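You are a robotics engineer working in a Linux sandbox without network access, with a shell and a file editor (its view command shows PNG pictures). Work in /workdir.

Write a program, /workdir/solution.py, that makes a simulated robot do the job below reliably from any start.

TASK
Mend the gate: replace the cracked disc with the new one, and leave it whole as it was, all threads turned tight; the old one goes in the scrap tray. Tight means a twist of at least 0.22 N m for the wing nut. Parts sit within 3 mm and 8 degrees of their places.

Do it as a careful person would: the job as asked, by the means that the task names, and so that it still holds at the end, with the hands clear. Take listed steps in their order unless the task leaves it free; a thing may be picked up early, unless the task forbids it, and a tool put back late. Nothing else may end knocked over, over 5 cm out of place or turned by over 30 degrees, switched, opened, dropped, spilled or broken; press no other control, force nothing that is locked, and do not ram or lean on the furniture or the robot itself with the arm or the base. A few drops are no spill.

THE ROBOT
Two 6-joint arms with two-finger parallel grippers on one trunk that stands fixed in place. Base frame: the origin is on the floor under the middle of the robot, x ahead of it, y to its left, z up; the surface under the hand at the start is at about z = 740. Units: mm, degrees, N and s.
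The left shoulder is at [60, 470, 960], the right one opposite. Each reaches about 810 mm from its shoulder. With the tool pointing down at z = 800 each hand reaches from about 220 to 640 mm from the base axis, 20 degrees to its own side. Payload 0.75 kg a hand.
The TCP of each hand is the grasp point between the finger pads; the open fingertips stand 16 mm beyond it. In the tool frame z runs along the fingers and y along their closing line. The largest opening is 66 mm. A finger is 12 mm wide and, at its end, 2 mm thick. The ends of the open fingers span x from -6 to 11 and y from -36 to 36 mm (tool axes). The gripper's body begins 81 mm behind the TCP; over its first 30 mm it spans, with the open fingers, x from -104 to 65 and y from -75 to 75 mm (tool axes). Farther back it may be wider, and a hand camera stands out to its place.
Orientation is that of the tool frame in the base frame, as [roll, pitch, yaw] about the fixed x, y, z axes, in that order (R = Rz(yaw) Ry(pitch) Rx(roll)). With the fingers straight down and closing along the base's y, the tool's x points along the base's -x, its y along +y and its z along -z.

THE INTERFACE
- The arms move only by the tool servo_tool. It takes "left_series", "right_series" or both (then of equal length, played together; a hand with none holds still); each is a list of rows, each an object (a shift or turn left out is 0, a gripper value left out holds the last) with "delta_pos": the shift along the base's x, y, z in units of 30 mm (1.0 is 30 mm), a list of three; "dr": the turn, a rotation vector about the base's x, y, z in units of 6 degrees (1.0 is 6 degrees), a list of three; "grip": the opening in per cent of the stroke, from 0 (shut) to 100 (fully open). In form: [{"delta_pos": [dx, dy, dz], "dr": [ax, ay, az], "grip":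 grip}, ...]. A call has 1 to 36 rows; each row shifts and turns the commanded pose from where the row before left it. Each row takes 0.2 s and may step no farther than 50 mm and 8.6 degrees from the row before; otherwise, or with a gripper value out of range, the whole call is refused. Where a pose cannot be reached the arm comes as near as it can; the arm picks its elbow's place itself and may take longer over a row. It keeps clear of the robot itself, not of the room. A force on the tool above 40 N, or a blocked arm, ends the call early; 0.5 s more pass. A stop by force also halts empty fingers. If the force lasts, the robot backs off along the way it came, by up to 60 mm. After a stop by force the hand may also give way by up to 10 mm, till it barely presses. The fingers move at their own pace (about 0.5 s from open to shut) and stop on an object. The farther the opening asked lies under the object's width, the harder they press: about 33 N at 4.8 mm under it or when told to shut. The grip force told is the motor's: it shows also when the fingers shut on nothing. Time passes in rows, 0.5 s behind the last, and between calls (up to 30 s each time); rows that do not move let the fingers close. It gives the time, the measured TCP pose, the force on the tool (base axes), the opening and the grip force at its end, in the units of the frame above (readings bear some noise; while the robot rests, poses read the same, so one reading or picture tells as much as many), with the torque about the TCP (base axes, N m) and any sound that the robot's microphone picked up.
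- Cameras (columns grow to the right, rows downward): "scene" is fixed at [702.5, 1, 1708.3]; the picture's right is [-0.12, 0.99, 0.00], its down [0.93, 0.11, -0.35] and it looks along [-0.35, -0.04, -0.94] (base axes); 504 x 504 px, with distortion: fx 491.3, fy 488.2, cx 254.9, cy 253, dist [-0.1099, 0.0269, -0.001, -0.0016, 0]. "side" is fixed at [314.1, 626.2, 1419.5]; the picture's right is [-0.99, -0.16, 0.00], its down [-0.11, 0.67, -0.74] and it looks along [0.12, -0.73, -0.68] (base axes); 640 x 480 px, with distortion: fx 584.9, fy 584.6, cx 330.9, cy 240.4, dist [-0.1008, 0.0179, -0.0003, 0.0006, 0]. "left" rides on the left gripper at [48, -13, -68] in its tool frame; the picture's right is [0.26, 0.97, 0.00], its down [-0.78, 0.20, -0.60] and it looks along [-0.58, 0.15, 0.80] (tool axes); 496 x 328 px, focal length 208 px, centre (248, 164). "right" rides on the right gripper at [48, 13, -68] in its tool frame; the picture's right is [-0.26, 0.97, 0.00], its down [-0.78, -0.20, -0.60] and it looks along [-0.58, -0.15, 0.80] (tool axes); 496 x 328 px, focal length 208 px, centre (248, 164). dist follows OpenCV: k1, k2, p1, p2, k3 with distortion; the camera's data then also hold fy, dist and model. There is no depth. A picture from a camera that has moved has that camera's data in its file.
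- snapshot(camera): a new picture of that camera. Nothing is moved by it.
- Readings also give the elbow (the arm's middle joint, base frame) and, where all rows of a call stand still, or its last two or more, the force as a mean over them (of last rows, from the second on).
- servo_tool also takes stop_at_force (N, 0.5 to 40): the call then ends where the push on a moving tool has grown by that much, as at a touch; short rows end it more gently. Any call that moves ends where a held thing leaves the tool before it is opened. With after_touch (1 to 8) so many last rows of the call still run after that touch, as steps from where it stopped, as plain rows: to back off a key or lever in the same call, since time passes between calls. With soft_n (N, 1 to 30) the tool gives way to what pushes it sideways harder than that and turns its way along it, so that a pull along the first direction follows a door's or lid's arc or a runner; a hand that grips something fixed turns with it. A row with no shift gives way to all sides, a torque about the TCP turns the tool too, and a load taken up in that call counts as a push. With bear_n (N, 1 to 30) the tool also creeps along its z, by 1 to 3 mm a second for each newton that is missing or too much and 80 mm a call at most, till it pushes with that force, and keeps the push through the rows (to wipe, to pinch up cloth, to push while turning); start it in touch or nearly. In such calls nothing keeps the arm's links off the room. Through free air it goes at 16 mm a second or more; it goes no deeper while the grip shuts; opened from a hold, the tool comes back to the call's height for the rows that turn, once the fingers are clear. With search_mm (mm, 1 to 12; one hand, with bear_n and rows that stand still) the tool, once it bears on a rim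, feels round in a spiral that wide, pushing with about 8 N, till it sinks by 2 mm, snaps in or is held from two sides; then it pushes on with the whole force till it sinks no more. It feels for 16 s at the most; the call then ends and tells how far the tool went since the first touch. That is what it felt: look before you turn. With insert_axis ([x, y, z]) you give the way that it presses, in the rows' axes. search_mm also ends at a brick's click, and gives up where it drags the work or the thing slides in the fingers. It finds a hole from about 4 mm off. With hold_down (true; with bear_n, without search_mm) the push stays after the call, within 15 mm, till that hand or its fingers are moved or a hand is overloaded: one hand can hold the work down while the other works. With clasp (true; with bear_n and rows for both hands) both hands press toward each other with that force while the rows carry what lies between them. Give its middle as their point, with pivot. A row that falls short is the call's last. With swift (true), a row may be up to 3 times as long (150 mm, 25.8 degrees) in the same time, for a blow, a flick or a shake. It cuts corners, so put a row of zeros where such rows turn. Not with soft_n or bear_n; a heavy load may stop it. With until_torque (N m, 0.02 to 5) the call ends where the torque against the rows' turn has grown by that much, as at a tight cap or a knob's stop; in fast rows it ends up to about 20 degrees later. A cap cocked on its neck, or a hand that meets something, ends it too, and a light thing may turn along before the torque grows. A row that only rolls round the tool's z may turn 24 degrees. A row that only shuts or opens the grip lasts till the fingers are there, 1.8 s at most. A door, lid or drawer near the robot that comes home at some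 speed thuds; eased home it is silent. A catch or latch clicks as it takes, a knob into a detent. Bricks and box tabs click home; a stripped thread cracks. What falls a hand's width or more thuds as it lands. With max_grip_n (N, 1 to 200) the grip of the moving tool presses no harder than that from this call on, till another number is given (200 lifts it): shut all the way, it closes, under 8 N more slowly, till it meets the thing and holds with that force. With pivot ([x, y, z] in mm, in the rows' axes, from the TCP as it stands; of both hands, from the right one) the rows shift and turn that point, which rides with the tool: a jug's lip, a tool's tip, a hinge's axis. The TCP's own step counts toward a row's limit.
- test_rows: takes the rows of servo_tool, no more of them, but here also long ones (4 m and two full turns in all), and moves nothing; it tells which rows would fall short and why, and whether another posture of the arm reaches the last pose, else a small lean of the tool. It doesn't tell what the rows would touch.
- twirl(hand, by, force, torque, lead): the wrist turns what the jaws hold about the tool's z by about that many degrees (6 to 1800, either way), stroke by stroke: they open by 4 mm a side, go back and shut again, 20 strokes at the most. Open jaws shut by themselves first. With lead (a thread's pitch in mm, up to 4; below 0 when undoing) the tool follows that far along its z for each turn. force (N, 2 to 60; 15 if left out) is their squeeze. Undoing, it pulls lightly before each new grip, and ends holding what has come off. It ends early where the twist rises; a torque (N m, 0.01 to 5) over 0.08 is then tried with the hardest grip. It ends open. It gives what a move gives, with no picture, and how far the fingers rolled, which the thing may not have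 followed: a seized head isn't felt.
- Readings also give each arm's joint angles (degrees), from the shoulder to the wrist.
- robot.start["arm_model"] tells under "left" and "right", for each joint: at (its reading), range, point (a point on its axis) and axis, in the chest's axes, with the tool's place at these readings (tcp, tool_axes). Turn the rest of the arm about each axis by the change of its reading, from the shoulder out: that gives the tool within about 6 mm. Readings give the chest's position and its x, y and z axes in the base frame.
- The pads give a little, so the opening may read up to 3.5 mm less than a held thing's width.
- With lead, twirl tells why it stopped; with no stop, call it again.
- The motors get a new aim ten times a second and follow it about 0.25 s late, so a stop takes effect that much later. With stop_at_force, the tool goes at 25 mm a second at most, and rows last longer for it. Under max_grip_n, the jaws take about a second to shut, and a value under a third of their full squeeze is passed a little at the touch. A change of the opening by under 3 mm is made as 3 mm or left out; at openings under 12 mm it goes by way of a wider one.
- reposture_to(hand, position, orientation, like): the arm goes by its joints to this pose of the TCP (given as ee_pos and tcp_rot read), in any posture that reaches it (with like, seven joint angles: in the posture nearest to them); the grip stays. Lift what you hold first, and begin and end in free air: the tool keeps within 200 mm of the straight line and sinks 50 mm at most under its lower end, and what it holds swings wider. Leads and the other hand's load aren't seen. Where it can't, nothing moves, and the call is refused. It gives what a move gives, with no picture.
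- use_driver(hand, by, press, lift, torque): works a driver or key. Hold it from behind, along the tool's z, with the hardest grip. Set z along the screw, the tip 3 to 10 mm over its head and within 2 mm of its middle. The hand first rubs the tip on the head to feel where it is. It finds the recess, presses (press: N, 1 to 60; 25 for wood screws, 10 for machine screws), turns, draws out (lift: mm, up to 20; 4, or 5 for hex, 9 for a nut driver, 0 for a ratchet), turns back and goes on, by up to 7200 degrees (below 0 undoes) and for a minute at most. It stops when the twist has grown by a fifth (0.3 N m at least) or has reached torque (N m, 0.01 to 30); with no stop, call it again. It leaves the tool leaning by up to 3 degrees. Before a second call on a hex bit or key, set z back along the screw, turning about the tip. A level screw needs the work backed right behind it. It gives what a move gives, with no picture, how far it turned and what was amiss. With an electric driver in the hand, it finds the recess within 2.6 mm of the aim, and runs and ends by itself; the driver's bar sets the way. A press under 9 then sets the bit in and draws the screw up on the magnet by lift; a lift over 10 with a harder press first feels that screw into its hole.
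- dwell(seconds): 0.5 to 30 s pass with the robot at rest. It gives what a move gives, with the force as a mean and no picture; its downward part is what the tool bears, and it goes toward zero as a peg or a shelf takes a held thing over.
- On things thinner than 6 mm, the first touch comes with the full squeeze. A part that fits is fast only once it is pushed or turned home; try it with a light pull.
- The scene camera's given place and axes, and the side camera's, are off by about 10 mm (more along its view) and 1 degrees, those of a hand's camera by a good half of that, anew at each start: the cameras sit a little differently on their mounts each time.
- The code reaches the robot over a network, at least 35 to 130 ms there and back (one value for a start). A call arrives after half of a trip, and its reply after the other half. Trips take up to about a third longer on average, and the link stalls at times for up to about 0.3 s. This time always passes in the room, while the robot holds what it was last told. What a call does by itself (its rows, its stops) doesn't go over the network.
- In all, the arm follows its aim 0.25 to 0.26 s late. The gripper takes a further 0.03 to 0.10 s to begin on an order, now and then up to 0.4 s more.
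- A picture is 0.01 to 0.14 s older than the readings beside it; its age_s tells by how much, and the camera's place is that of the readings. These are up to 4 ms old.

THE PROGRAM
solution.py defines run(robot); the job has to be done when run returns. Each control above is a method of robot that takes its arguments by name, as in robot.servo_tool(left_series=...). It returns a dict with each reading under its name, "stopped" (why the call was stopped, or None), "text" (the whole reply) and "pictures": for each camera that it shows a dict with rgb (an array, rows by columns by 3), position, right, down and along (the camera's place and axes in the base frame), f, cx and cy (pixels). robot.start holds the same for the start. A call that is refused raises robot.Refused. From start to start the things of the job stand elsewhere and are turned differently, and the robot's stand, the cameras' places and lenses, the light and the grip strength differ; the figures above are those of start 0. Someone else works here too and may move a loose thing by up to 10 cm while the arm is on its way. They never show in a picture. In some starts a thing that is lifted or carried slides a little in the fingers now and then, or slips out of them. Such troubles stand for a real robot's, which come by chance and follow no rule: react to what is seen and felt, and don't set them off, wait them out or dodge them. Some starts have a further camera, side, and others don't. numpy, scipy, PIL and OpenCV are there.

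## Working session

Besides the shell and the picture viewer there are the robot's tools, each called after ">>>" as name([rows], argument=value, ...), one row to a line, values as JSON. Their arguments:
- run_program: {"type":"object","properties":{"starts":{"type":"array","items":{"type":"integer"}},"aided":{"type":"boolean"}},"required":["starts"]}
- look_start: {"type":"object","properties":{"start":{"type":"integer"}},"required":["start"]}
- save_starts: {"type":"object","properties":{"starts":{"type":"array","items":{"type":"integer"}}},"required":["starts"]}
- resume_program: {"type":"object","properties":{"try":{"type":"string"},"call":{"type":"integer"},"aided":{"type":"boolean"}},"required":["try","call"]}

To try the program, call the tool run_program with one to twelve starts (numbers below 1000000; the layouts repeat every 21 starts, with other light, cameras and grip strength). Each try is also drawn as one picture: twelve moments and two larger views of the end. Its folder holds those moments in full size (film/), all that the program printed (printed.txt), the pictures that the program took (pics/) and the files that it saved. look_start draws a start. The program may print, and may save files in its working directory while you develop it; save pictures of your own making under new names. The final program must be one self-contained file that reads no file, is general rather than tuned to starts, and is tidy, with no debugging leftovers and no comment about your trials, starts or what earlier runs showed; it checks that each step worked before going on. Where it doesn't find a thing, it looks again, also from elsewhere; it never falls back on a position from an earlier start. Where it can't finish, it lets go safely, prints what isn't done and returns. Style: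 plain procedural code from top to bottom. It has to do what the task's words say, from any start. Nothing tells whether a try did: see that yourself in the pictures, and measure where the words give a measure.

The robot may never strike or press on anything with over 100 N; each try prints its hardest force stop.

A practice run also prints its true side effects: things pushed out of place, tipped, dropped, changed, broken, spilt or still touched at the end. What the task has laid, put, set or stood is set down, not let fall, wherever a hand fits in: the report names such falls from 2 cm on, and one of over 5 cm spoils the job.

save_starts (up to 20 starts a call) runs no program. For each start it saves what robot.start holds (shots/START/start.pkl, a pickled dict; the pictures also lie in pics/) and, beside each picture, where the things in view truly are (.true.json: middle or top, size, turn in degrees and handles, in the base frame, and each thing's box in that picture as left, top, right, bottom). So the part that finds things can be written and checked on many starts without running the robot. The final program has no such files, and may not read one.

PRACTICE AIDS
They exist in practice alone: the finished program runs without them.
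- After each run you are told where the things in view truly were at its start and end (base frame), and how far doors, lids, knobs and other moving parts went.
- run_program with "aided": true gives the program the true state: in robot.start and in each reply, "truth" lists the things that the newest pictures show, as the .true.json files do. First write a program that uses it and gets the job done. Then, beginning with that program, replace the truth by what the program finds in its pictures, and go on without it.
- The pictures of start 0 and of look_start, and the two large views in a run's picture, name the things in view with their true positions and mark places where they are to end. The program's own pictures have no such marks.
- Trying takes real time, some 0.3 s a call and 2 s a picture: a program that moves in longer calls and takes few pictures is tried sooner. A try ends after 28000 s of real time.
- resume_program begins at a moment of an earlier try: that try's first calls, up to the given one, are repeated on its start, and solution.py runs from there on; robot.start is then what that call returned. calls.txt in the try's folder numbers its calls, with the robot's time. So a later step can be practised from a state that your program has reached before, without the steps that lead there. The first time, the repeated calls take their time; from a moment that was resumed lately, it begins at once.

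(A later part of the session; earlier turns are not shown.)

```bash
cd /workdir; ls; wc -l src/*; cat src/10_base.py
```

```text
mk.sh
pics
runs
shots
solution.py
src
src_bak1
src_bak2
start0
w
  317 src/10_base.py
  212 src/20_vision.py
  156 src/30_parts.py
  126 src/35_survey.py
  166 src/38_plan.py
  390 src/40_steps.py
  105 src/50_job.py
   12 src/x1.py
   41 src/x10.py
   16 src/x11.py
    1 src/x12.py
   17 src/x2.py
   21 src/x3.py
   22 src/x4.py
   40 src/x5.py
   14 src/x6.py
   25 src/x7.py
   46 src/x8.py
   44 src/x9.py
  101 src/x_common.py
 1872 total
"""Replace the cracked entrance disc on the hive panel. Lengths are in mm, angles in degrees."""
from types import SimpleNamespace

import cv2
import numpy as np
from scipy.spatial.transform import Rotation

HANDS = ("left", "right")
JOINTS = [0, 1, 3, 4, 5, 6]
SAG = np.array([0.0, -1.46, -0.35, 0.0, 0.0, 0.0])  # of each joint, the shoulder's at 500 mm reach
PLAY = np.array([0.12, 1.2, 0.48, 0.13, 0.24, 0.15])  # half the dead band, likewise
STIFFNESS = np.array([1.5, 3.0, 2.5, 0.3, 0.6, 0.3])  # N m per degree
TABLE_Z = 740.0
PANEL_Z = 757.0
STUD_TOP = 29.0  # above the panel
TIP = np.array([0.0, 0.0, 16.0])  # the end of the fingers, in the tool's frame
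WRIST = np.array([0.0, 0.0, -200.0])
FINGER = ([(-1.4, -0.2, 16), (6.1, -0.2, 16), (8.3, 2, 16), (17, 20.5, -27), (17, 150, -27), (-40, 150, -60),
           (-29, 4, -60), (-12, -0.2, -14)],  # two outlines that cover a shut finger for the hand's camera
          [(-12, -0.2, -14), (20, 4.5, -39), (22.5, 4.5, -44), (21.5, 4.5, -48), (16, 4.5, -54), (-29, 4, -60)])
S = SimpleNamespace()


class Trouble(Exception):
    """A step that could not be done."""


class Slipped(Exception):
    """The held part has left the fingers."""


# ---------------------------------------------------------------- frames

def frame(rotation=np.eye(3), place=(0, 0, 0)):
    pose = np.eye(4)
    pose[:3, :3], pose[:3, 3] = rotation, place
    return pose


def frames(rotations, places):
    poses = np.tile(np.eye(4), (len(places), 1, 1))
    poses[:, :3, :3], poses[:, :3, 3] = rotations, places
    return poses


def rot(vector):
    return Rotation.from_rotvec(vector, degrees=True).as_matrix()


def flat(x, y, z, yaw=0.0):
    return frame(rot([0, 0, yaw]), (x, y, z))


def inv(pose):
    return np.linalg.inv(pose)


def carry(pose, points):
    return np.asarray(points, float) @ pose[:3, :3].T + pose[:3, 3]


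def carry_all(poses, points):
    return points @ poses[:, :3, :3].transpose(0, 2, 1) + poses[:, None, :3, 3]


def raised(pose, height):
    return flat(0, 0, height) @ pose


def heading(pose):
    return np.degrees(np.arctan2(pose[..., 1, 0], pose[..., 0, 0]))


def wrap(angle, period=360.0):
    return (angle + period / 2) % period - period / 2


def offset(start, goal):
    """The shift and the turn that lead from one pose to another."""
    turn = Rotation.from_matrix(goal[:3, :3] @ start[:3, :3].T).as_rotvec(degrees=True)
    return np.r_[goal[:3, 3] - start[:3, 3], turn]


def nudge(step):
    return frame(rot(step[3:6]), step[:3])


def upright(x, y, z, yaw):
    """The tool pointing down, its camera side towards the heading yaw."""
    return flat(x, y, z, yaw) @ frame(rot([180, 0, 0]))


# ---------------------------------------------------------------- arm model

def forward(arm, angles):
    """Tool pose and Jacobian (per degree) at these joint angles."""
    pose, axes, points = arm.chest, [], []
    for axis, point, turn, angle in zip(arm.axes, arm.points, arm.axes * (angles - arm.at)[:, None], angles):
        axes.append(pose[:3, :3] @ axis)
        points.append(carry(pose, point))
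        spin = cv2.Rodrigues(np.radians(turn))[0]
        pose = pose @ frame(spin, point - spin @ point)
    pose = pose @ arm.tool
    return pose, np.vstack([np.radians(np.cross(axes, pose[:3, 3] - points)).T, np.transpose(axes)])


def solve(arm, pose, angles, point=TIP, kept=(), crook=15.0):
    """Joint angles near the given ones that put the tool at the pose.

    The kept joints stay still and the elbow bent by crook; where that hinders, the tool leans about the point."""
    weights = np.array([1, 1, 0.02 if 2 in kept else 1, 0.15, 0.15, 0.15, 0.1])
    for _ in range(60):
        here, jacobian = forward(arm, angles)
        jacobian[:3] += np.cross(np.radians(jacobian[3:].T), here[:3, :3] @ point).T
        jacobian = np.vstack([jacobian, np.eye(6)[2] * (angles[2] < crook)]) * weights[:, None]
        jacobian[:, kept] = 0
        miss = np.r_[offset(here @ frame(place=point), pose @ frame(place=point)), max(crook - angles[2], 0)]
        step = np.linalg.solve(jacobian.T @ jacobian + 1e-4 * np.eye(6), jacobian.T @ (miss * weights))
        angles = angles + step / max(1, np.abs(step).max() / 8)
        if np.abs(step).max() < 0.002:
            break
    return angles


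def posture(arm, pose):
    """The elbow-up joint angles for a true tool pose."""
    angles = arm.at.copy()
    angles[5] += wrap(heading(pose) - heading(arm.tool)) * arm.side
    angles = solve(arm, pose, angles)
    angles[5] = wrap(angles[5])
    return angles


def home(arm, pose):
    """The tool's heading above this pose at which the wrist is not rolled."""
    return np.degrees(np.arctan2(*(arm.shoulder - pose[:3, 3])[1::-1]))


def read_pose(reply, hand):
    turn = Rotation.from_euler("xyz", reply[hand + "_tcp_rot"], degrees=True).as_matrix()
    return frame(turn, reply[hand + "_ee_pos"])


def make_arm(hand, start):
    model = start["arm_model"][hand]
    axes = np.array(model["axis"], float)[JOINTS]
    arm = SimpleNamespace(
        hand=hand,
        side=1 if hand == "left" else -1,
        chest=frame(place=start["chest position"]),
        axes=axes / np.linalg.norm(axes, axis=1)[:, None],
        points=np.array(model["point"], float)[JOINTS],
        at=np.array(model["at"], float)[JOINTS],
        tool=frame(Rotation.from_matrix(np.transpose(model["tool_axes"])).as_matrix(), model["tcp"]),
        gap=start[hand + "_finger_gap"],
        part=None,
    )
    down = arm.axes[5] * np.sign(arm.axes[5] @ arm.tool[:3, 2])
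    arm.tool[:3, :3] = rot(np.degrees(np.cross(arm.tool[:3, 2], down))) @ arm.tool[:3, :3]
    arm.tool[:3, 3] = arm.points[5] + down * (down @ (arm.tool[:3, 3] - arm.points[5]))
    arm.shoulder = carry(arm.chest, arm.points[1])
    arm.angles = solve(arm, read_pose(start, hand), arm.at)
    arm.aim = arm.angles.copy()
    arm.span = slice(0, 6) if hand == "left" else slice(6, 12)
    return arm


def bend(arm):
    """By how much the joints truly stand off their readings."""
    return S.state[arm.span]


def joints(arm):
    return arm.angles + bend(arm)


def tool(arm):
    return forward(arm, joints(arm))[0]


def panel():
    """The panel's frame: at the foot of the stud, x towards the row of slots."""
    return flat(S.state[12], S.state[13], PANEL_Z, S.state[14])


def on_panel(pose):
    return inv(panel()) @ pose


# ---------------------------------------------------------------- motion

def note(reply):
    """Take in the readings of a reply."""
    S.reply = reply
    for arm in S.arms:
        angles = np.array(reply[arm.hand + "_joint angles"])[JOINTS]
        arm.angles = solve(arm, read_pose(reply, arm.hand), angles, crook=angles[2] - 2)
        arm.gap = reply[arm.hand + "_finger_gap"]
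    return reply


def send(arm, rows, gap=None):
    """Play rows, the fingers going to a new opening meanwhile; False if the rows were cut short."""
    if gap is not None:
        rows[0]["grip"] = gap / 0.66
    for first in range(0, len(rows), 36):
        reply = note(S.robot.servo_tool(**{arm.hand + "_series": rows[first:first + 36]}))
        stopped = reply["stopped"] or "out of reach" in reply["text"]
        if stopped:
            swing_to(arm, tool(arm))
        if arm.part and arm.gap < arm.width / 2:
            raise Slipped
        if stopped:
            return False
    return True


def rows_to(arm, aim):
    """Rows that take the commanded pose to these joint angles."""
    row = offset(forward(arm, arm.aim)[0], forward(arm, aim)[0])
    parts = int(max(np.linalg.norm(row[:3]) / 48, np.linalg.norm(row[3:]) / 8.4)) + 1
    arm.aim = aim
    return [{"delta_pos": list(row[:3] / 30 / parts), "dr": list(row[3:] / 6 / parts)} for _ in range(parts)]


def aim_for(arm, angles, lead):
    """The aim that holds a true posture; lead, -1 to 1 for each joint, is its place in the dead band."""
    load = np.ones(6)
    load[1] = np.hypot(*(carry(forward(arm, angles)[0], WRIST) - arm.shoulder)[:2]) / 500
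    return angles - bend(arm) + (SAG + lead * PLAY) * load


def lead_now(arm):
    middle = aim_for(arm, joints(arm), 0)
    return (arm.aim - middle) / (aim_for(arm, joints(arm), 1) - middle)


def drive(arm, postures, gap=None, insist=1.0):
    """Run through true postures, leading each joint by its dead band, or by more if it has stuck."""
    rows, last, lead = [], joints(arm), np.clip(lead_now(arm), -insist, insist)
    for angles in postures:
        push = 12 * (angles - last) / np.minimum(PLAY * 2, 0.6)
        ahead = np.clip(lead + push, np.minimum(lead, -1), np.maximum(lead, 1))
        if not rows and abs(ahead[1] - lead[1]) > 0.7:
            rows += rows_to(arm, aim_for(arm, last, ahead))
        rows += rows_to(arm, aim_for(arm, angles, ahead))
        last, lead = angles, ahead
    return send(arm, rows, gap)


def relax(arm, leads=(1, 0, 1, 1, 1, 1)):
    """Aim the shoulder at the middle of its dead band, where it does not creep; the others keep so much lead."""
    send(arm, rows_to(arm, aim_for(arm, joints(arm), np.clip(lead_now(arm), -1, 1) * leads)))


def swing_to(arm, goal):
    """Go by the joints to a pose in free air; this also tells the commanded pose anew."""
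    aim = aim_for(arm, posture(arm, goal), 0)
    pose = forward(arm, aim)[0]
    note(S.robot.reposture_to(hand=arm.hand, position=list(pose[:3, 3]), like=list(np.insert(aim, 2, 0.0)),
                              orientation=list(Rotation.from_matrix(pose[:3, :3]).as_euler("xyz", degrees=True))))
    arm.aim = aim


def glide(arm, goal, point=TIP, pace=4.0, level=0.0, tilt=2.0, insist=1.0):
    """Take a point of the tool along a straight line to where the goal has it.

    The stiff shoulder is spared where that leaves the tool within tilt; a height within level is let be."""
    start, mark = tool(arm), frame(place=point)
    shift, turn = np.split(offset(start @ mark, goal @ mark), 2)
    count = int(max(np.linalg.norm(shift) / pace, np.linalg.norm(turn) / 8)) + 1
    marks = [frame(rot(share * turn) @ start[:3, :3], carry(start, point) + share * shift)
             for share in np.arange(1, count + 1) / count]
    for kept in ((1, 2), (1,), ())[int(abs(shift[2]) >= level):]:
        postures = [joints(arm)]
        for pose in marks:
            postures.append(solve(arm, pose @ inv(mark), postures[-1], point, kept))
            miss = offset(forward(arm, postures[-1])[0] @ mark, pose)
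            if kept and (np.linalg.norm(miss[:2]) > 0.5 or np.linalg.norm(miss[3:]) > tilt):
                break
        else:
            break
    drive(arm, postures[1:] + postures[-1:] * (not kept), insist=insist)
    if not kept:
        relax(arm)


def settle(arm, goal, point=TIP, within=0.7, level=2.0, tries=12):
    """Glide until the point is at its place: sideways within so many mm, in height within level."""
    for attempt in range(tries):
        miss = carry(goal, point) - carry(tool(arm), point)
        ease = 1 + attempt / tries
        if np.hypot(*miss[:2]) < within * ease and abs(miss[2]) < level * ease:
            return True
        glide(arm, goal, point, level=level, insist=2.0 if attempt else 1.0)
    return False


def press(arm, force):
    """Aim the joints so that the tool pushes straight down with about this force."""
    extra = np.degrees(forward(arm, joints(arm))[1][2]) * -force / 1000 / STIFFNESS
    step = (aim_for(arm, joints(arm), np.clip(8 * extra / PLAY, -1, 1)) + extra - arm.aim) / 4
    return send(arm, sum((rows_to(arm, arm.aim + step) for _ in range(4)), []))


def roll(arm, by, pace=23.0):
    """Turn the hand about its own axis, anticlockwise seen from above."""
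    count = int(abs(by) / pace) + 1
    axis = -forward(arm, arm.aim)[0][:3, 2]
    arm.aim = arm.aim + np.eye(6)[5] * by * arm.side
    return send(arm, [{"dr": list(axis * by / count / 6)}] * count)


def grip(arm, gap):
    """Set the opening. The panel may be pushed about a little by whatever the fingers do."""
    S.doubt[12:, 12:] += np.diag([2.0, 2.0, 1.5]) ** 2
    send(arm, [{}], gap)
```

```bash
cd /workdir; cat src/20_vision.py src/30_parts.py
```

```text
# ---------------------------------------------------------------- pictures

def told_camera(picture):
    axes = np.c_[picture["right"], picture["down"], picture["along"]]
    return frame(Rotation.from_matrix(axes).as_matrix(), picture["position"])


def project(picture, pose, points):
    """Pixels of points given in a frame whose pose in the camera is known."""
    seen = carry(pose, points)
    x, y = np.moveaxis(seen[..., :2] / np.maximum(seen[..., 2:], 1.0), -1, 0)
    if picture.get("dist") is not None:
        k1, k2, p1, p2, k3 = picture["dist"]
        r2 = np.minimum(x * x + y * y, 1.5)
        gain = 1 + k1 * r2 + k2 * r2 ** 2 + k3 * r2 ** 3
        x, y = (x * gain + 2 * p1 * x * y + p2 * (r2 + 2 * x * x),
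                y * gain + p1 * (r2 + 2 * y * y) + 2 * p2 * x * y)
    return np.stack([picture["f"] * x + picture["cx"], picture.get("fy", picture["f"]) * y + picture["cy"]], -1)


def sample(image, pixels):
    pixels = pixels.astype(np.float32)
    return cv2.remap(image, pixels[..., 0], pixels[..., 1], cv2.INTER_LINEAR)


def soften(image, sigma=0.6):
    return cv2.GaussianBlur(image.astype(np.float32), (0, 0), sigma)


def clear_view(arm, picture, gap):
    """1 where a hand's picture shows the room, 0 on the fingers and at the border."""
    hidden = np.zeros(picture["rgb"].shape[:2], np.uint8)
    for outline in FINGER:
        for side in (1, -1):
            corners = np.add(outline, [0, gap / 2, 0]) * [1, side, 1]
            cv2.fillPoly(hidden, [np.int32(np.round(project(picture, inv(arm.mount), corners)))], 1)
    hidden[[0, -1]] = hidden[:, [0, -1]] = 1
    return 1.0 - cv2.dilate(hidden, np.ones((5, 5))).astype(np.float32)


# An outline is an array of rows: a point on an edge, then the edge's direction.
# Seen from the camera, the brighter side lies to the left of that direction.

def polygon(corners, z=0.0, spacing=3.3):
    rows = []
    for a, b in zip(np.array(corners, float), np.roll(corners, -1, 0)):
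        length = np.linalg.norm(b - a)
        count = max(1, round((length - 2) / spacing))
        for run in 1 + (length - 2) * (np.arange(count) + 0.5) / count:
            rows.append([*(a + (b - a) * run / length), z, *((b - a) / length), 0])
    return np.array(rows)


def circle(x, y, z, radius, count, sense=1):
    angles = np.arange(count) * 2 * np.pi / count
    cos, sin, one = np.cos(angles), np.sin(angles), np.ones(count)
    return np.c_[x + radius * cos, y + radius * sin, z * one, -sense * sin, sense * cos, 0 * one]


def panel_outline():
    side = [(-46, -95)]
    for middle in 81 + (2 * np.arange(10) - 9) * 254 / 21:
        side += [(middle - 6.15, -95), (middle - 6.15, -100), (middle + 6.15, -100), (middle + 6.15, -95)]
    side.append((208, -95))
    corners = list(side)
    for y in (-68, 68):
        corners += [(208, y - 6.5), (212, y - 6.5), (212, y + 6.5), (208, y + 6.5)]
    corners += [(x, -y) for x, y in side[::-1]]
    for y in np.arange(3, -4, -1) * 380 / 15:
        corners += [(-46, y + 6.28), (-41, y + 6.28), (-41, y - 6.28), (-46, y - 6.28)]
    slots = [polygon([(190.6, y - 6.3), (190.6, y + 6.3), (195.4, y + 6.3), (195.4, y - 6.3)])
             for y in range(-72, 73, 24)]
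    return np.vstack([polygon(corners)] + slots)


def finger_outline(gap):
    rows = []
    for side in (-1, 1):
        mirror, out = np.array([1, side, 1]), np.array([0, gap / 2, 0])
        for point, way, runs, sense in (((8.26, 2.03, 16), (0.202, 0.43, -1), np.linspace(2, 26, 16), -1),
                                        ((6.1, -0.14, 16), (-1, 0, 0), np.linspace(1.5, 6, 6), 1),
                                        ((-1.41, -0.16, 16), (-0.364, 0.1, -1), np.linspace(3, 40, 16), 1)):
            way = np.array(way) * mirror
            rows += [np.r_[(point + out) * mirror + run * way, -sense * side * way] for run in runs]
    return np.array(rows)


def edge_normals(picture, pose, outline):
    """Pixels of an outline and the unit normals there, pointing to the brighter side."""
    pixels = project(picture, pose, outline[:, :3])
    along = project(picture, pose, outline[:, :3] + 0.05 * outline[:, 3:]) - pixels
    normals = np.c_[along[:, 1], -along[:, 0]]
    return pixels, normals / (np.linalg.norm(normals, axis=1)[:, None] + 1e-12)


def hunt_edges(picture, image, clear, pose, outline, slide, sway, steep):
    """Search widely about a guessed pose for the one where the outline lies on the picture's edges.

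    slide is how far the thing may be off along its x, y and z and about its z, sway how far the camera's aim."""
    random = np.random.default_rng(0)
    best = pose[None]
    for blur, scale, count in ((5, 1, 6000), (3, 0.4, 3000), (2, 0.15, 2000), (1.2, 0.06, 1500)):
        smooth = soften(image, blur) * blur / 8
        slope = np.dstack([cv2.Sobel(smooth, -1, 1, 0) * clear, cv2.Sobel(smooth, -1, 0, 1) * clear])
        steps = random.normal(size=(count, 7)) * scale * np.r_[slide, sway, sway, sway]
        steps[:len(best)] = 0
        poses = (frames(rot(steps[:, 4:]), np.zeros((count, 3))) @ best[np.arange(count) % len(best)]
                 @ frames(rot(steps[:, 3:4] * [0, 0, 1]), steps[:, :3]))
        pixels = project(picture, np.eye(4), carry_all(poses, outline[:, :3]))
        rise = (sample(slope, pixels) * edge_normals(picture, best[0], outline)[1]).sum(2)
        best = poses[np.argsort(-np.tanh(rise / steep).sum(1))[:20]]
    return best[0]


def fit_edges(picture, image, clear, pose, outline, spread, reaches=(4, 3, 2, 2, 2), least=6.0):
    """Refine a pose on the edges nearby; spread is how far each of its six parts may be off.

    Gives the pose, the number of edge points that agree and the number in view."""
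    image, total = soften(image), np.zeros(7)
    prior = np.diag((0.3 / np.r_[spread, 0.5]) ** 2)
    rows = np.arange(len(outline))
    for reach in reaches:
        pixels, normals = edge_normals(picture, pose, outline)
        runs = np.arange(-reach - 1, reach + 1.01, 0.5)
        profile = sample(image, pixels[:, None] + runs[:, None] * normals[:, None])
        rise = profile[:, 2:] - profile[:, :-2]
        peak = 1 + rise[:, 1:-1].argmax(1)
        before, top, after = (rise[rows, peak + k] for k in (-1, 0, 1))
        found = runs[peak + 1] + 0.5 * np.clip(0.5 * (before - after) / np.minimum(before - 2 * top + after, -1e-6), -1, 1)
        shown = sample(clear, pixels[None])[0] > 0.99
        good = shown & (top > least) & (top >= before) & (top >= after)
        slopes = [((project(picture, pose @ nudge(1e-3 * part), outline[:, :3]) - pixels) * normals).sum(1) / 1e-3
                  for part in np.eye(6)]
        jacobian = np.column_stack(slopes + [np.ones(len(outline))])
        found, step = found - total[6], np.zeros(7)
        for width in (1, 1, 0.25, 0.25, 0.25, 0.25):
            weights = good / (1 + ((found - jacobian @ step) / (reach * width)) ** 2) ** 2
            step = np.linalg.solve(jacobian.T * weights @ jacobian + prior, jacobian.T * weights @ found - prior @ total)
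        pose, total = pose @ nudge(step), total + step
    S.info = jacobian.T * weights @ jacobian + prior
    return pose, int((good & (np.abs(found - jacobian @ step) < 0.6)).sum()), int(shown.sum())


def find_mount(arm, picture):
    """Where the hand's camera truly sits, from the outline of the fingers in its picture."""
    side = 1 if arm.hand == "left" else -1
    right, along = np.array([0.2555 * side, 0.9668, 0]), np.array([-0.5768, 0.1526 * side, 0.8025])
    drawn = frame(Rotation.from_matrix(np.c_[right, np.cross(along, right), along]).as_matrix(),
                  (47.6, -12.6 * side, -67.9))
    grey = picture["rgb"].mean(2)
    outline, clear = finger_outline(arm.gap), np.ones(grey.shape, np.float32)
    pose = hunt_edges(picture, np.log(np.clip(grey, 15, 90)), clear, inv(drawn), outline, (4.5, 4.5, 4.5, 0), 0.5, 0.33)
    pose[:3, :3] = inv(drawn)[:3, :3]
    pose = hunt_edges(picture, np.log(np.clip(grey, 15, 90)), clear, pose, outline, (1.5, 1.5, 1.5, 0), 0.0, 0.33)
    pose, agreed, shown = fit_edges(picture, np.minimum(grey, 130), clear, pose, outline, [5, 5, 5, 0.4, 0.4, 0.4],
                                    (3, 2, 2, 2, 2), 4.0)
    return inv(pose), agreed


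def look(arm):
    """A new picture of the hand's camera."""
    picture = dict(S.robot.snapshot(camera=arm.hand)["pictures"][arm.hand])
    picture["clear"] = clear_view(arm, picture, arm.gap)
    return picture


def camera(arm):
    return tool(arm) @ arm.mount


def shift_panel(state):
    """Take on a new state; what lies on the panel goes with it."""
    stood = panel()
    S.state = state
    for part in S.parts:
        if part.pose[2, 3] > PANEL_Z - 6:
            part.pose = panel() @ inv(stood) @ part.pose


def update_state(arm, seen, slide):
    """Kalman step on the joints' bend and the panel's place, given the tool's pose in the panel's frame."""
    S.doubt += np.diag(np.r_[np.full(12, 0.07), (0.5 + slide) * np.array([1, 1, 0.4])] ** 2)
    state = S.state
    for _ in range(3):
        board = flat(*state[12:14], PANEL_Z, state[14])
        pose, jacobian = forward(arm, arm.angles + state[arm.span])
        slopes = np.zeros((6, 15))
        slopes[:, arm.span] = jacobian
        slopes[:2, 12:14] = -np.eye(2)
        slopes[:, 14] = -np.r_[np.radians(np.cross([0, 0, 1], pose[:3, 3] - board[:3, 3])), 0, 0, 1]
        gain = S.doubt @ slopes.T @ np.linalg.inv(slopes @ S.doubt @ slopes.T + 0.1 ** 2 * np.eye(6))
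        state = S.state + gain @ (offset(pose, board @ seen) + slopes @ (state - S.state))
    S.doubt = S.doubt - gain @ slopes @ S.doubt
    shift_panel(state)


def sight_panel(arm, picture, slides=(0, 5)):
    """Measure the panel in a hand's picture, searching as widely as slides tell, and bring the state up to date."""
    red, clear, guess = picture["rgb"][..., 0], picture["clear"], inv(camera(arm)) @ panel()
    for slide in slides:
        pose = hunt_edges(picture, red, clear, guess, PANEL[::2], (slide, slide, 4, slide / 4), 2.0, 15.0) if slide else guess
        pose, agreed, shown = fit_edges(picture, red, clear, pose, PANEL, [10, 10, 10, 5, 5, 5])
        S.fit = slide, agreed, shown
        if agreed >= max(42, 0.75 * shown):
            update_state(arm, inv(arm.mount @ pose), slide)
            return True
    return False


PANEL = panel_outline()


# ---------------------------------------------------------------- the loose parts in pictures

# A shape is an array of rows: a point on an edge, the edge's direction, the normals of the two
# faces that meet there, and 1 if the edge shows only where it is the outline of a round wall.

def tube(x, y, bottom, top, radius, count, hole=False):
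    rows = []
    for angle in np.arange(count) * 360 / count:
        out, along, up = rot([0, 0, angle]).T
        place, wall = np.array([x, y, 0]) + radius * out, -out if hole else out
        rows.append([*(place + top * up), *along, *up, *wall, 0])
        if not hole:
            rows.append([*(place + bottom * up), *along, *wall, *wall, 0])
            faces = [*rot([0, 0, 180 / count]) @ out, *rot([0, 0, -180 / count]) @ out]
            rows += [[*(place + z * up), *up, *faces, 1] for z in np.arange(bottom + 2, top - 1.5, 2)]
    return np.array(rows)


def prism(profile, thickness, spacing):
    """A plate that stands on the x axis; its profile runs anticlockwise in x and z."""
    corners, side = np.insert(np.array(profile, float), 1, 0, axis=1), np.array([0.0, 1.0, 0.0])
    ways = np.roll(corners, -1, 0) - corners
    lengths = np.linalg.norm(ways, axis=1)
    ways /= lengths[:, None]
    outs, rows = np.cross(side, ways), []
    for k, corner in enumerate(corners):
        for sense in (1, -1):
            rows += [[*(corner + run * ways[k] + sense * side * thickness / 2), *ways[k], *(sense * side), *outs[k], 0]
                     for run in np.arange(spacing, lengths[k] - spacing / 2, spacing)]
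            rows += [[*(corner + sense * run * side), *side, *outs[k], *outs[k - 1], 0]
                     for run in np.arange(spacing / 2, thickness / 2, spacing)]
    return np.array(rows)


def disc_shape():
    vents = [tube(x, y, 0, 3, 1.5, 4, True) for x in (-6, 0, 6) for y in (18, 24, 30)]
    return np.vstack([tube(0, 0, 0, 3, 41, 72), tube(0, 0, 0, 3, 3.5, 12, True), tube(-24, 0, 0, 3, 12, 36, True),
                      prism([(19, 3), (37, 3), (37, 18), (19, 18)], 11, 3)] + vents)


def spacer_shape():
    return np.vstack([tube(0, 0, 0, 16, 9, 32), tube(0, 0, 0, 16, 3.6, 16, True)])


def nut_shape():
    wing = prism([(6.8, 0.3), (14.6, 5.3), (18, 14.8), (16.3, 20), (11, 19.7), (6.6, 10.4)], 3.2, 1.5)
    wing = wing[wing[:, 0] > 7]
    return np.vstack([tube(0, 0, 0, 10.2, 7, 28), tube(0, 0, 0, 10.2, 3.25, 20, True),
                      wing, wing * ([-1, -1, 1] * 4 + [1])])


def tray_shape():
    return prism([(-65, 0), (65, 0), (65, 30), (-65, 30)], 130, 6)


def edge_field(picture):
    """How strongly and in which direction edges run at each pixel, as a vector of twice their angle."""
    if "field" not in picture:
        image = soften(16 * np.sqrt(picture["rgb"] + 4.0), 0.7)
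        dx, dy = cv2.Scharr(image, -1, 1, 0) / 32, cv2.Scharr(image, -1, 0, 1) / 32
        xx, yy, xy = (dx * dx).mean(2), (dy * dy).mean(2), (dx * dy).mean(2)
        scale = soften(xx + yy, 2) + 2 * np.median(xx + yy) + 0.5
        picture["field"] = np.dstack([(xx - yy) / scale, 2 * xy / scale])
    return picture["field"]


def edge_support(picture, field, poses, shape):
    """For each pose in the camera: the support of each of the shape's edge points, and whether it shows."""
    turns = poses[:, :3, :3].transpose(0, 2, 1)
    seen, ways = carry_all(poses, shape[:, :3]), shape[:, 3:6] @ turns
    eyes = -(turns @ poses[:, :3, 3:])[..., 0]
    first, second = (eyes @ shape[:, k:k + 3].T > (shape[:, :3] * shape[:, k:k + 3]).sum(1) for k in (6, 9))
    pixels = project(picture, np.eye(4), seen)
    u, v = (ways[..., k] * seen[..., 2] - ways[..., 2] * seen[..., k] for k in (0, 1))
    values = sample(field, pixels)
    support = (values[..., 0] * (v * v - u * u) - values[..., 1] * 2 * u * v) / (u * u + v * v + 1e-9)
    shows = (first | second) & ~(first & second & (shape[:, 12] > 0)) & (sample(picture["clear"], pixels) > 0.5)
    return support * shows, shows


def fit_shape(picture, pose, shape, reach, pivot=np.eye(4), count=2500):
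    """Find a shape near a pose in the camera; reach is how far it may be shifted and turned in the pivot's frame.

    Gives the pose and the mean support of its edges."""
    random, reach = np.random.default_rng(0), np.array(reach, float)
    size, pixel = np.abs(shape[:, :3]).max(), pose[2, 3] / picture["f"]
    grain = np.r_[np.full(3, abs(pixel)), np.full(3, np.degrees(abs(pixel) / size))]
    steps = random.uniform(-1, 1, (2 * count, 6)) * reach
    for blur, spread, keep in ((2.5, 2.5, 120), (1.5, 1.2, 40), (0.8, 0.6, 12), (0, 0.3, 6), (0, 0.15, 3), (0, 0, 1)):
        field = soften(edge_field(picture), blur) if blur else edge_field(picture)
        poses = frames(rot(steps[:, 3:] * [1, 1, 0]) @ rot(steps[:, 3:] * [0, 0, 1]), steps[:, :3])
        poses = pose @ pivot @ poses @ inv(pivot)
        support, shows = edge_support(picture, field, poses, shape[::2] if blur > 1 else shape)
        order = np.argsort(-support.sum(1))[:keep]
        steps = steps[order][np.arange(min(count, 150 * keep)) % keep]
        steps[keep:] += random.normal(size=steps[keep:].shape) * np.minimum(spread * grain, reach / 2)
        steps = np.clip(steps, -reach, reach)
    return poses[order[0]], support[order[0]].sum() / max(shows[order[0]].sum(), len(shape) / 3)


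def make_thing(name, shape, period, pinch=(0, 0, 0), width=0.0, seat=0.0):
    """period is the turn after which it looks the same, pinch where the fingertips take it,
    width its width there, seat its height on the stud."""
    return SimpleNamespace(name=name, shape=shape, period=period, pinch=np.array(pinch, float), width=width, seat=seat,
                           radius=np.abs(shape[:, :2]).max(), top=shape[:, 2].max(), pose=None)


def hide_held(arm, picture):
    """The picture with the held part masked out."""
    clear = picture["clear"].copy()
    if arm.part:
        pixels = project(picture, inv(arm.mount) @ arm.held, arm.part.shape[:, :3])
        cv2.fillConvexPoly(clear, cv2.convexHull(np.int32(pixels)), 0)
    return dict(picture, clear=clear)


def check_hold(arm, picture):
    """Measure how the part sits in the fingers. Only a clear tilt or slide is believed at once."""
    part, seen = arm.part, inv(arm.mount) @ arm.held
    pads, turn = inv(arm.held) @ frame(place=TIP + [2, 0, -4]), {0: 0, 180: 12, 360: 4}[part.period]
    pose, quality = fit_shape(picture, seen, part.shape, [2.5, 1.5, 2.5, 0, 3 * (part.radius > 30), turn], pads)
    slid, better = fit_shape(picture, seen, part.shape, [7, 1.5, 7, 2, 20, turn], pads)
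    S.quality = quality, better
    if max(quality, better) < LEAST_QUALITY:
        return False
    change = offset(arm.held, arm.mount @ (slid if better > 1.12 * quality else pose))
    share = 1.0 if np.linalg.norm(change[:3]) > 1.5 or better > 1.12 * quality else 0.5
    arm.held = frame(rot(share * change[3:]) @ arm.held[:3, :3], arm.held[:3, 3] + share * change[:3])
    return True


def watch(arm, slides=(0, 5)):
    """Take a picture; measure the held part and the panel in it."""
    picture = look(arm)
    if arm.part:
        check_hold(arm, dict(picture, clear=clear_view(arm, picture, arm.gap + 8)))
    picture = hide_held(arm, picture)
    picture["sighted"] = sight_panel(arm, picture, slides)
    return picture


def spot(arm, thing, picture, reach=4.0, turn=15.0, rise=1.5):
    """Measure a thing that lies about where it is thought to."""
    rise, tilt = (rise, 0) if picture["sighted"] else (rise + reach / 2, 2.5 * (thing.radius > 30))
    pose, quality = fit_shape(picture, inv(camera(arm)) @ thing.pose, thing.shape,
                              [reach, reach, rise, tilt, tilt, min(turn, thing.period / 2)])
    S.quality = quality
    if quality < LEAST_QUALITY:
        return False
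    thing.pose = camera(arm) @ pose
    return True


LEAST_QUALITY = 0.7
```

```bash
cd /workdir; cat src/35_survey.py src/38_plan.py
```

```text
# ---------------------------------------------------------------- the table from above

CELL = 4.0
MAP = np.dstack(np.meshgrid(np.arange(60, 900, CELL), np.arange(-700, 660, CELL), indexing="ij"))


def map_pixels(picture, eye, height):
    """Where each place of the map, at this height, lies in a picture taken from the pose eye."""
    return project(picture, inv(eye), np.dstack([MAP, np.full(MAP.shape[:2], height)]))


def overhead(picture, height):
    """A fixed camera's picture as a map of the plane at this height."""
    return sample(soften(picture["rgb"], 0.8), map_pixels(picture, told_camera(picture), height))


def oblong(length, width, yaw, size):
    """A square piece of map, so many cells to each side, with an oblong about its middle."""
    places = np.moveaxis(np.mgrid[-size:size + 1, -size:size + 1], 0, -1) * CELL @ rot([0, 0, yaw])[:2, :2]
    return (np.abs(places) < [length / 2, width / 2]).all(2), places


def tints(image):
    """Red and blue against green."""
    logs = np.log(image + 8.0)
    return logs[..., 0] - logs[..., 1], logs[..., 2] - logs[..., 1]


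def is_red(image):
    red, blue = tints(image)
    return (red > 0.35) & (red + blue > 0.2)


def is_orange(image):
    red, blue = tints(image)
    return (red > 0.15) & (blue < -0.35) & (red - blue > 0.7)


def map_panel(picture):
    """The panel's frame from a fixed camera's picture, or None."""
    bright, view = overhead(picture, PANEL_Z)[..., 0], inv(told_camera(picture))
    matches = []
    for yaw in range(0, 360, 4):
        inside, places = oblong(250, 196, yaw, 45)
        pattern = inside - 0.55 * (np.linalg.norm(places + [81, 0], axis=2) < 41)
        _, score, _, (column, row) = cv2.minMaxLoc(cv2.matchTemplate(bright, soften(pattern), cv2.TM_CCOEFF_NORMED))
        matches.append((score, *MAP[row + 45, column + 45], yaw))
    best, most = None, 0.55 * len(PANEL)
    for _, x, y, yaw in sorted(matches, reverse=True)[:8]:
        pose, agreed, _ = fit_edges(picture, picture["rgb"][..., 0], np.ones(picture["rgb"].shape[:2], np.float32),
                                    view @ flat(x, y, PANEL_Z, yaw) @ flat(-81, 0, 0), PANEL,
                                    [10, 10, 3, 0.1, 0.1, 5], (3, 3, 2, 2, 1.5, 1.5))
        if agreed > most:
            best, most = inv(view) @ pose, agreed
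    return best


def map_thing(picture, thing, coloured, area):
    """A thing's pose from a fixed camera's picture, by its colour, its area and then its edges; or None."""
    count, _, stats, middles = cv2.connectedComponentsWithStats(
        cv2.morphologyEx(coloured.astype(np.uint8), cv2.MORPH_OPEN, np.ones((3, 3))))
    view, best, most = inv(told_camera(picture)), None, LEAST_QUALITY
    for k in range(1, count):
        if 0.6 < stats[k, cv2.CC_STAT_AREA] * CELL ** 2 / area < 1.5:
            x, y = MAP[0, 0] + CELL * middles[k][::-1]
            pose, quality = fit_shape(picture, view @ flat(x, y, TABLE_Z), thing.shape,
                                      [14, 14, 12, 0, 0, thing.period / 2])
            S.quality = quality
            if quality > most:
                pose = inv(view) @ pose
                best, most = flat(*pose[:2, 3], TABLE_Z, heading(pose)), quality
    return best


def spot_tray(arm, picture):
    """Measure the tray by its red in a hand's picture; a part of it in view is enough."""
    pixels = map_pixels(picture, camera(arm), TABLE_Z + 27)
    votes = (2.0 * is_red(sample(soften(picture["rgb"]), pixels)) - 1) * (sample(picture["clear"], pixels) > 0.99)
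    away, fits = np.linalg.norm(MAP - S.tray.pose[:2, 3], axis=2), []
    for turn in range(-45, 45, 5):
        scores = cv2.filter2D(votes, -1, 1.0 * oblong(130, 130, heading(S.tray.pose) + turn, 24)[0])
        merits = scores - np.where(away < 135, 0.25 * away + 0.3 * abs(turn), np.inf)
        fits.append((merits.max(), scores.flat[merits.argmax()], *MAP.reshape(-1, 2)[merits.argmax()], turn))
    _, score, x, y, turn = max(fits)
    S.quality = score / max(1, (votes[np.linalg.norm(MAP - [x, y], axis=2) < 110] > 0).sum())
    if score < max(40, 0.6 * (votes[np.linalg.norm(MAP - [x, y], axis=2) < 110] > 0).sum()):
        return False
    S.tray.pose = flat(x, y, TABLE_Z, heading(S.tray.pose) + turn)
    return True


def map_bare(picture, board):
    """How far the bare table reaches round each place of the map."""
    image = overhead(picture, TABLE_Z + 8)
    span = np.linalg.norm(MAP - carry(board, (81, 0, 0))[:2], axis=2)
    near, red = (span > 165) & (span < 200), tints(image)[0]
    bare = (soften(red, 1.0) < np.quantile(red[near], 0.3) + 0.12) & (image.max(2) > 15) & (image.max(2) < 235)
    return cv2.distanceTransform(bare.astype(np.uint8), cv2.DIST_L2, 5) * CELL


def survey(wanted):
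    """Put both arms aside and find the panel and the wanted things with a fixed camera."""
    for arm in S.arms:
        retire(arm)
    for name in ("scene", "side", "scene"):
        if name not in S.robot.start["pictures"]:
            continue
        picture = dict(S.robot.snapshot(camera=name)["pictures"][name])
        picture["clear"] = np.ones(picture["rgb"].shape[:2], np.float32)
        board = map_panel(picture)
        image = overhead(picture, TABLE_Z + 8)
        poses = [map_thing(picture, thing, is_red(image), 17500) if thing is S.tray else
                 map_thing(picture, thing, is_orange(image), 4800) for thing in wanted]
        if board is None or any(pose is None for pose in poses):
            continue
        S.board, S.bare = flat(*board[:2, 3], PANEL_Z, heading(board)), map_bare(picture, board)
        shift_panel(np.r_[S.state[:12], board[:2, 3], heading(board)])
        S.doubt[12:], S.doubt[:, 12:] = 0, 0
        S.doubt[12:, 12:] = np.diag([20.0, 20.0, 2.0]) ** 2
        S.skew, S.surveyed = np.eye(4), wanted
        for thing, pose in zip(wanted, poses):
            thing.pose = pose
        return
    raise Trouble("the fixed cameras do not show " + ", ".join(["the panel"] + [thing.name for thing in wanted]))


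# ---------------------------------------------------------------- room and reach

def cells(points):
    """Row and column of points on the map."""
    index = np.clip(np.round((points[..., :2] - MAP[0, 0]) / CELL).astype(int), 0, np.array(MAP.shape[:2]) - 1)
    return index[..., 0], index[..., 1]


def beyond_panel(points):
    """How far points lie outside the panel's border; below 0 inside."""
    return (np.abs(carry(inv(panel()), points)[..., :2] - [81, 0]) - [127, 100]).max(-1)


def relief(without):
    """A map of the heights of the panel, its stud, the tray and all parts but one."""
    heights = np.where(beyond_panel(np.dstack([MAP, np.zeros(MAP.shape[:2])])) < 0, PANEL_Z, TABLE_Z)
    points = np.vstack([carry(panel(), [(0, 0, STUD_TOP)])]
                       + [carry(thing.pose, thing.shape[:, :3]) for thing in S.parts + [S.tray] if thing is not without])
    np.maximum.at(heights, cells(points), points[:, 2])
    return cv2.dilate(heights, np.ones((3, 3)))


def hand_points(gap):
    """Points on the fingers, and a little below the gripper's body and its camera."""
    fingers = [(x, side * (gap / 2 + thick), 16 - 43 * run) for run in (0.1, 0.3, 0.6, 1.0) for side in (1, -1)
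               for x in (-1.4 - 15.6 * run, 7 + 10 * run) for thick in (0, 2 + 18.5 * run)]
    body = [(x, y, -69) for x in np.linspace(-104, 65, 12) for y in np.linspace(-75, 75, 11)]
    return np.array(fingers + body + [(x, y, -50) for x in (36, 60) for y in (-26, 0, 26)])


def strain(arm, poses):
    """How awkward each of these tool poses is for the arm; infinite where it is out of reach."""
    reach = carry_all(poses, WRIST[None])[:, 0] - arm.shoulder
    length = np.linalg.norm(reach, axis=1)
    across = np.cross([0, 0, 1], reach) / np.linalg.norm(reach[:, :2], axis=1)[:, None]
    droop = np.degrees(np.arccos(np.minimum(length / 606, 1)))
    forearm = Rotation.from_rotvec(across * droop[:, None], degrees=True).apply(reach / length[:, None])
    x, y, z = np.einsum("nij,ni->jn", poses[:, :3, :3], forearm)
    pitch, spin = np.degrees(np.arccos(z)), np.degrees(np.abs(np.arctan2(y, -x)))
    cost = np.maximum(length - 560, 0) / 20 + np.maximum(spin - 140, 0) / 25 + np.maximum(50 - pitch, 0) / 10
    return np.where((length > 220) & (length < 599) & (pitch > 30) & (spin < 164), cost, np.inf)


def effort(arm, poses, grasp, heights):
    """The cost of taking or leaving a part at each of these poses; infinite where the hand has no room."""
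    tools = poses @ grasp.pose
    cost = strain(arm, tools) + np.abs(wrap(heading(tools) - heading(panel()) - 190)) / 150
    possible = np.isfinite(cost)
    points = carry_all(tools[possible], hand_points(grasp.width + 16))
    cost[possible] += np.where((points[..., 2] > heights[cells(points)]).all(1), 0, np.inf)
    return cost


def make_grasp(part, way, lean):
    """The tool in the part's frame: its camera side towards the heading way, leaning about the closing line."""
    pose = raised(upright(*part.pinch, way), 6 * np.sin(np.radians(abs(lean)))) @ frame(rot([0, lean, 0]))
    return SimpleNamespace(pose=pose @ frame(place=-TIP - [2, 0, 0]), width=18.0 if way % 180 else part.width,
                           lean=lean, cost=(lean / (14 if part.radius > 30 else 6)) ** 2 + {180: 0, 0: 1}.get(way, 3))


def free_places(part, heights):
    """Poses on the panel or the bare table where the part can be put down, and the cost of each."""
    size = 2 * int((part.radius + 3) / CELL) + 1
    room = cv2.getStructuringElement(cv2.MORPH_ELLIPSE, (size, size))
    points = np.dstack([MAP, heights])
    outside, away = beyond_panel(points), np.linalg.norm(MAP - panel()[:2, 3], axis=2)
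    bare = S.bare[cells(carry(inv(S.skew), points))]
    free = (cv2.dilate(heights, room) == heights) & (away < 260) & np.where(
        heights == PANEL_Z, outside < -12 - part.radius / 2, (heights == TABLE_Z) & (bare > part.radius + 20))
    crowding = cv2.distanceTransform((heights <= PANEL_Z).astype(np.uint8), cv2.DIST_L2, 5) * CELL - part.radius
    cost = away / 200 + 3.0 * (heights == TABLE_Z) + np.maximum(30 - crowding, 0) / 10
    if part.radius < 30:
        farthest = np.max([np.linalg.norm(MAP - arm.shoulder[:2], axis=2) for arm in S.arms], axis=0)
        cost += np.maximum(660 - farthest, 0) / 30 + 100 * (away < 45 + part.radius)
    chosen = np.zeros_like(free)
    chosen[::3, ::3] = free[::3, ::3]
    yaws = heading(part.pose) + np.arange(0, 360, 30)
    poses = frames(rot(np.tile(yaws, chosen.sum())[:, None] * [0, 0, 1]), np.repeat(points[chosen], len(yaws), 0))
    return poses, np.repeat(cost[chosen], len(yaws))


def plan(part, goals, finals, direct):
    """Choose the part's next trip: to one of the goals, held by one of the final grasps, or to a place on the way."""
    heights, fussy = relief(part), 0.3 * (len(goals) == 1)
    places, costs = free_places(part, heights)
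    onward = np.full(len(places), np.inf)
    for arm in S.arms:
        for grasp in finals:
            last = effort(arm, goals, grasp, heights).min() + grasp.cost + abs(grasp.lean) * fussy
            onward = np.minimum(onward, costs + last + effort(arm, places, grasp, heights))
    places, onward = places[np.isfinite(onward)], onward[np.isfinite(onward)]
    lying = np.array([part.pose @ flat(0, 0, 0, turn) for turn in range(0, 360, part.period or 30)])
    trips = []
    for arm in S.arms:
        for grasp in part.grasps:
            first = effort(arm, lying, grasp, heights) + grasp.cost + 0.5 * (arm is not S.active)
            if not np.isfinite(first.min()):
                continue
            start = lying[first.argmin()]
            for ends, later, final in ((goals, abs(grasp.lean) * fussy, True), (places, onward + 3, False)):
                if len(ends) and not (final and not (direct and any(grasp is other for other in finals))):
                    swing = np.abs(wrap(heading(ends) - heading(start))) * (abs(grasp.lean) + 1) / 600
                    cost = first.min() + effort(arm, ends, grasp, heights) + later + swing
                    trips.append(SimpleNamespace(cost=cost.min(), arm=arm, grasp=grasp, start=start,
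                                                 end=ends[cost.argmin()], final=final))
    best = min(trips, key=lambda trip: trip.cost, default=None)
    if best is None or not np.isfinite(best.cost):
        raise Trouble("no arm can take the " + part.name + " where it has to go")
    return best


def choose(arm, poses, costs):
    """The one of these poses at which the held part is easiest to leave, or None."""
    grasp = SimpleNamespace(pose=inv(arm.held), width=arm.width)
    swing = np.abs(wrap(heading(poses) - heading(carried(arm)))) / 300
    costs = costs + swing + effort(arm, poses, grasp, relief(arm.part))
    return poses[costs.argmin()] if np.isfinite(costs).any() else None


def travel(arm, goal, gap=None):
    """Take the hand, with what it holds, straight to a pose above the work, rising over whatever is in the way."""
    heights = np.maximum(cv2.dilate(relief(arm.part), np.ones((7, 7))), PANEL_Z + 7)
    points = hand_points(max(arm.gap, gap or 0))
    if arm.part:
        points = np.vstack([points, carry(arm.held, arm.part.shape[::2, :3])])
    for _ in range(2):
        first, final = joints(arm), posture(arm, goal)
        start, end = carry(tool(arm), TIP), carry(goal, TIP)
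        count = int(max(np.linalg.norm(end - start) / (14 if arm.part else 24), np.abs(final - first).max() / 7)) + 1
        shares = np.arange(count + 1)[:, None] / count
        postures = first + shares * (final - first)
        poses = np.array([forward(arm, angles)[0] for angles in postures])
        poses[:, :3, 3] += start + shares * (end - start) - carry_all(poses, TIP[None])[:, 0]
        swept = carry_all(poses, points)
        rises = np.maximum((heights[cells(swept)] + 11 - swept[..., 2]).max(1), 0)
        rises = (rises - 6.0 * count * np.abs(shares - shares.T)).max(1)
        if rises[0] < 5:
            break
        lift(arm, rises[0])
    postures = [solve(arm, raised(*step[:2]), step[2]) for step in zip(poses, rises, postures)]
    drive(arm, postures[1:] + postures[-1:], gap)
    relax(arm)


def viewpoint(arm, target, height, turn=0.0):
    """A pose from which the hand's camera shows a place from about this height; turn is the wrist's roll."""
    yaw = home(arm, frame(place=target)) + turn
    pose = upright(*target[:2], target[2] + height + TIP[2], yaw) @ frame(place=(0.35 * height - 10, 0, 0))
    out = pose[:2, 3] - arm.shoulder[:2]
    reach = np.sqrt(585 ** 2 - (carry(pose, WRIST) - arm.shoulder)[2] ** 2)
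    pose[:2, 3] = arm.shoulder[:2] + out * min(1, reach / np.linalg.norm(out))
    return pose


def retire(arm):
    """Put an arm aside, clear of the table and of the fixed cameras' view."""
    if tool(arm)[2, 3] < 880:
        travel(arm, viewpoint(arm, np.r_[tool(arm)[:2, 3], PANEL_Z], 125,
                              wrap(heading(tool(arm)) - home(arm, tool(arm))) / 2))
    rest = upright(330, 480 * arm.side, 1000, 180)
    if np.linalg.norm(tool(arm)[:3, 3] - rest[:3, 3]) > 60:
        swing_to(arm, rest)
    if S.active is arm:
        S.active = None
```

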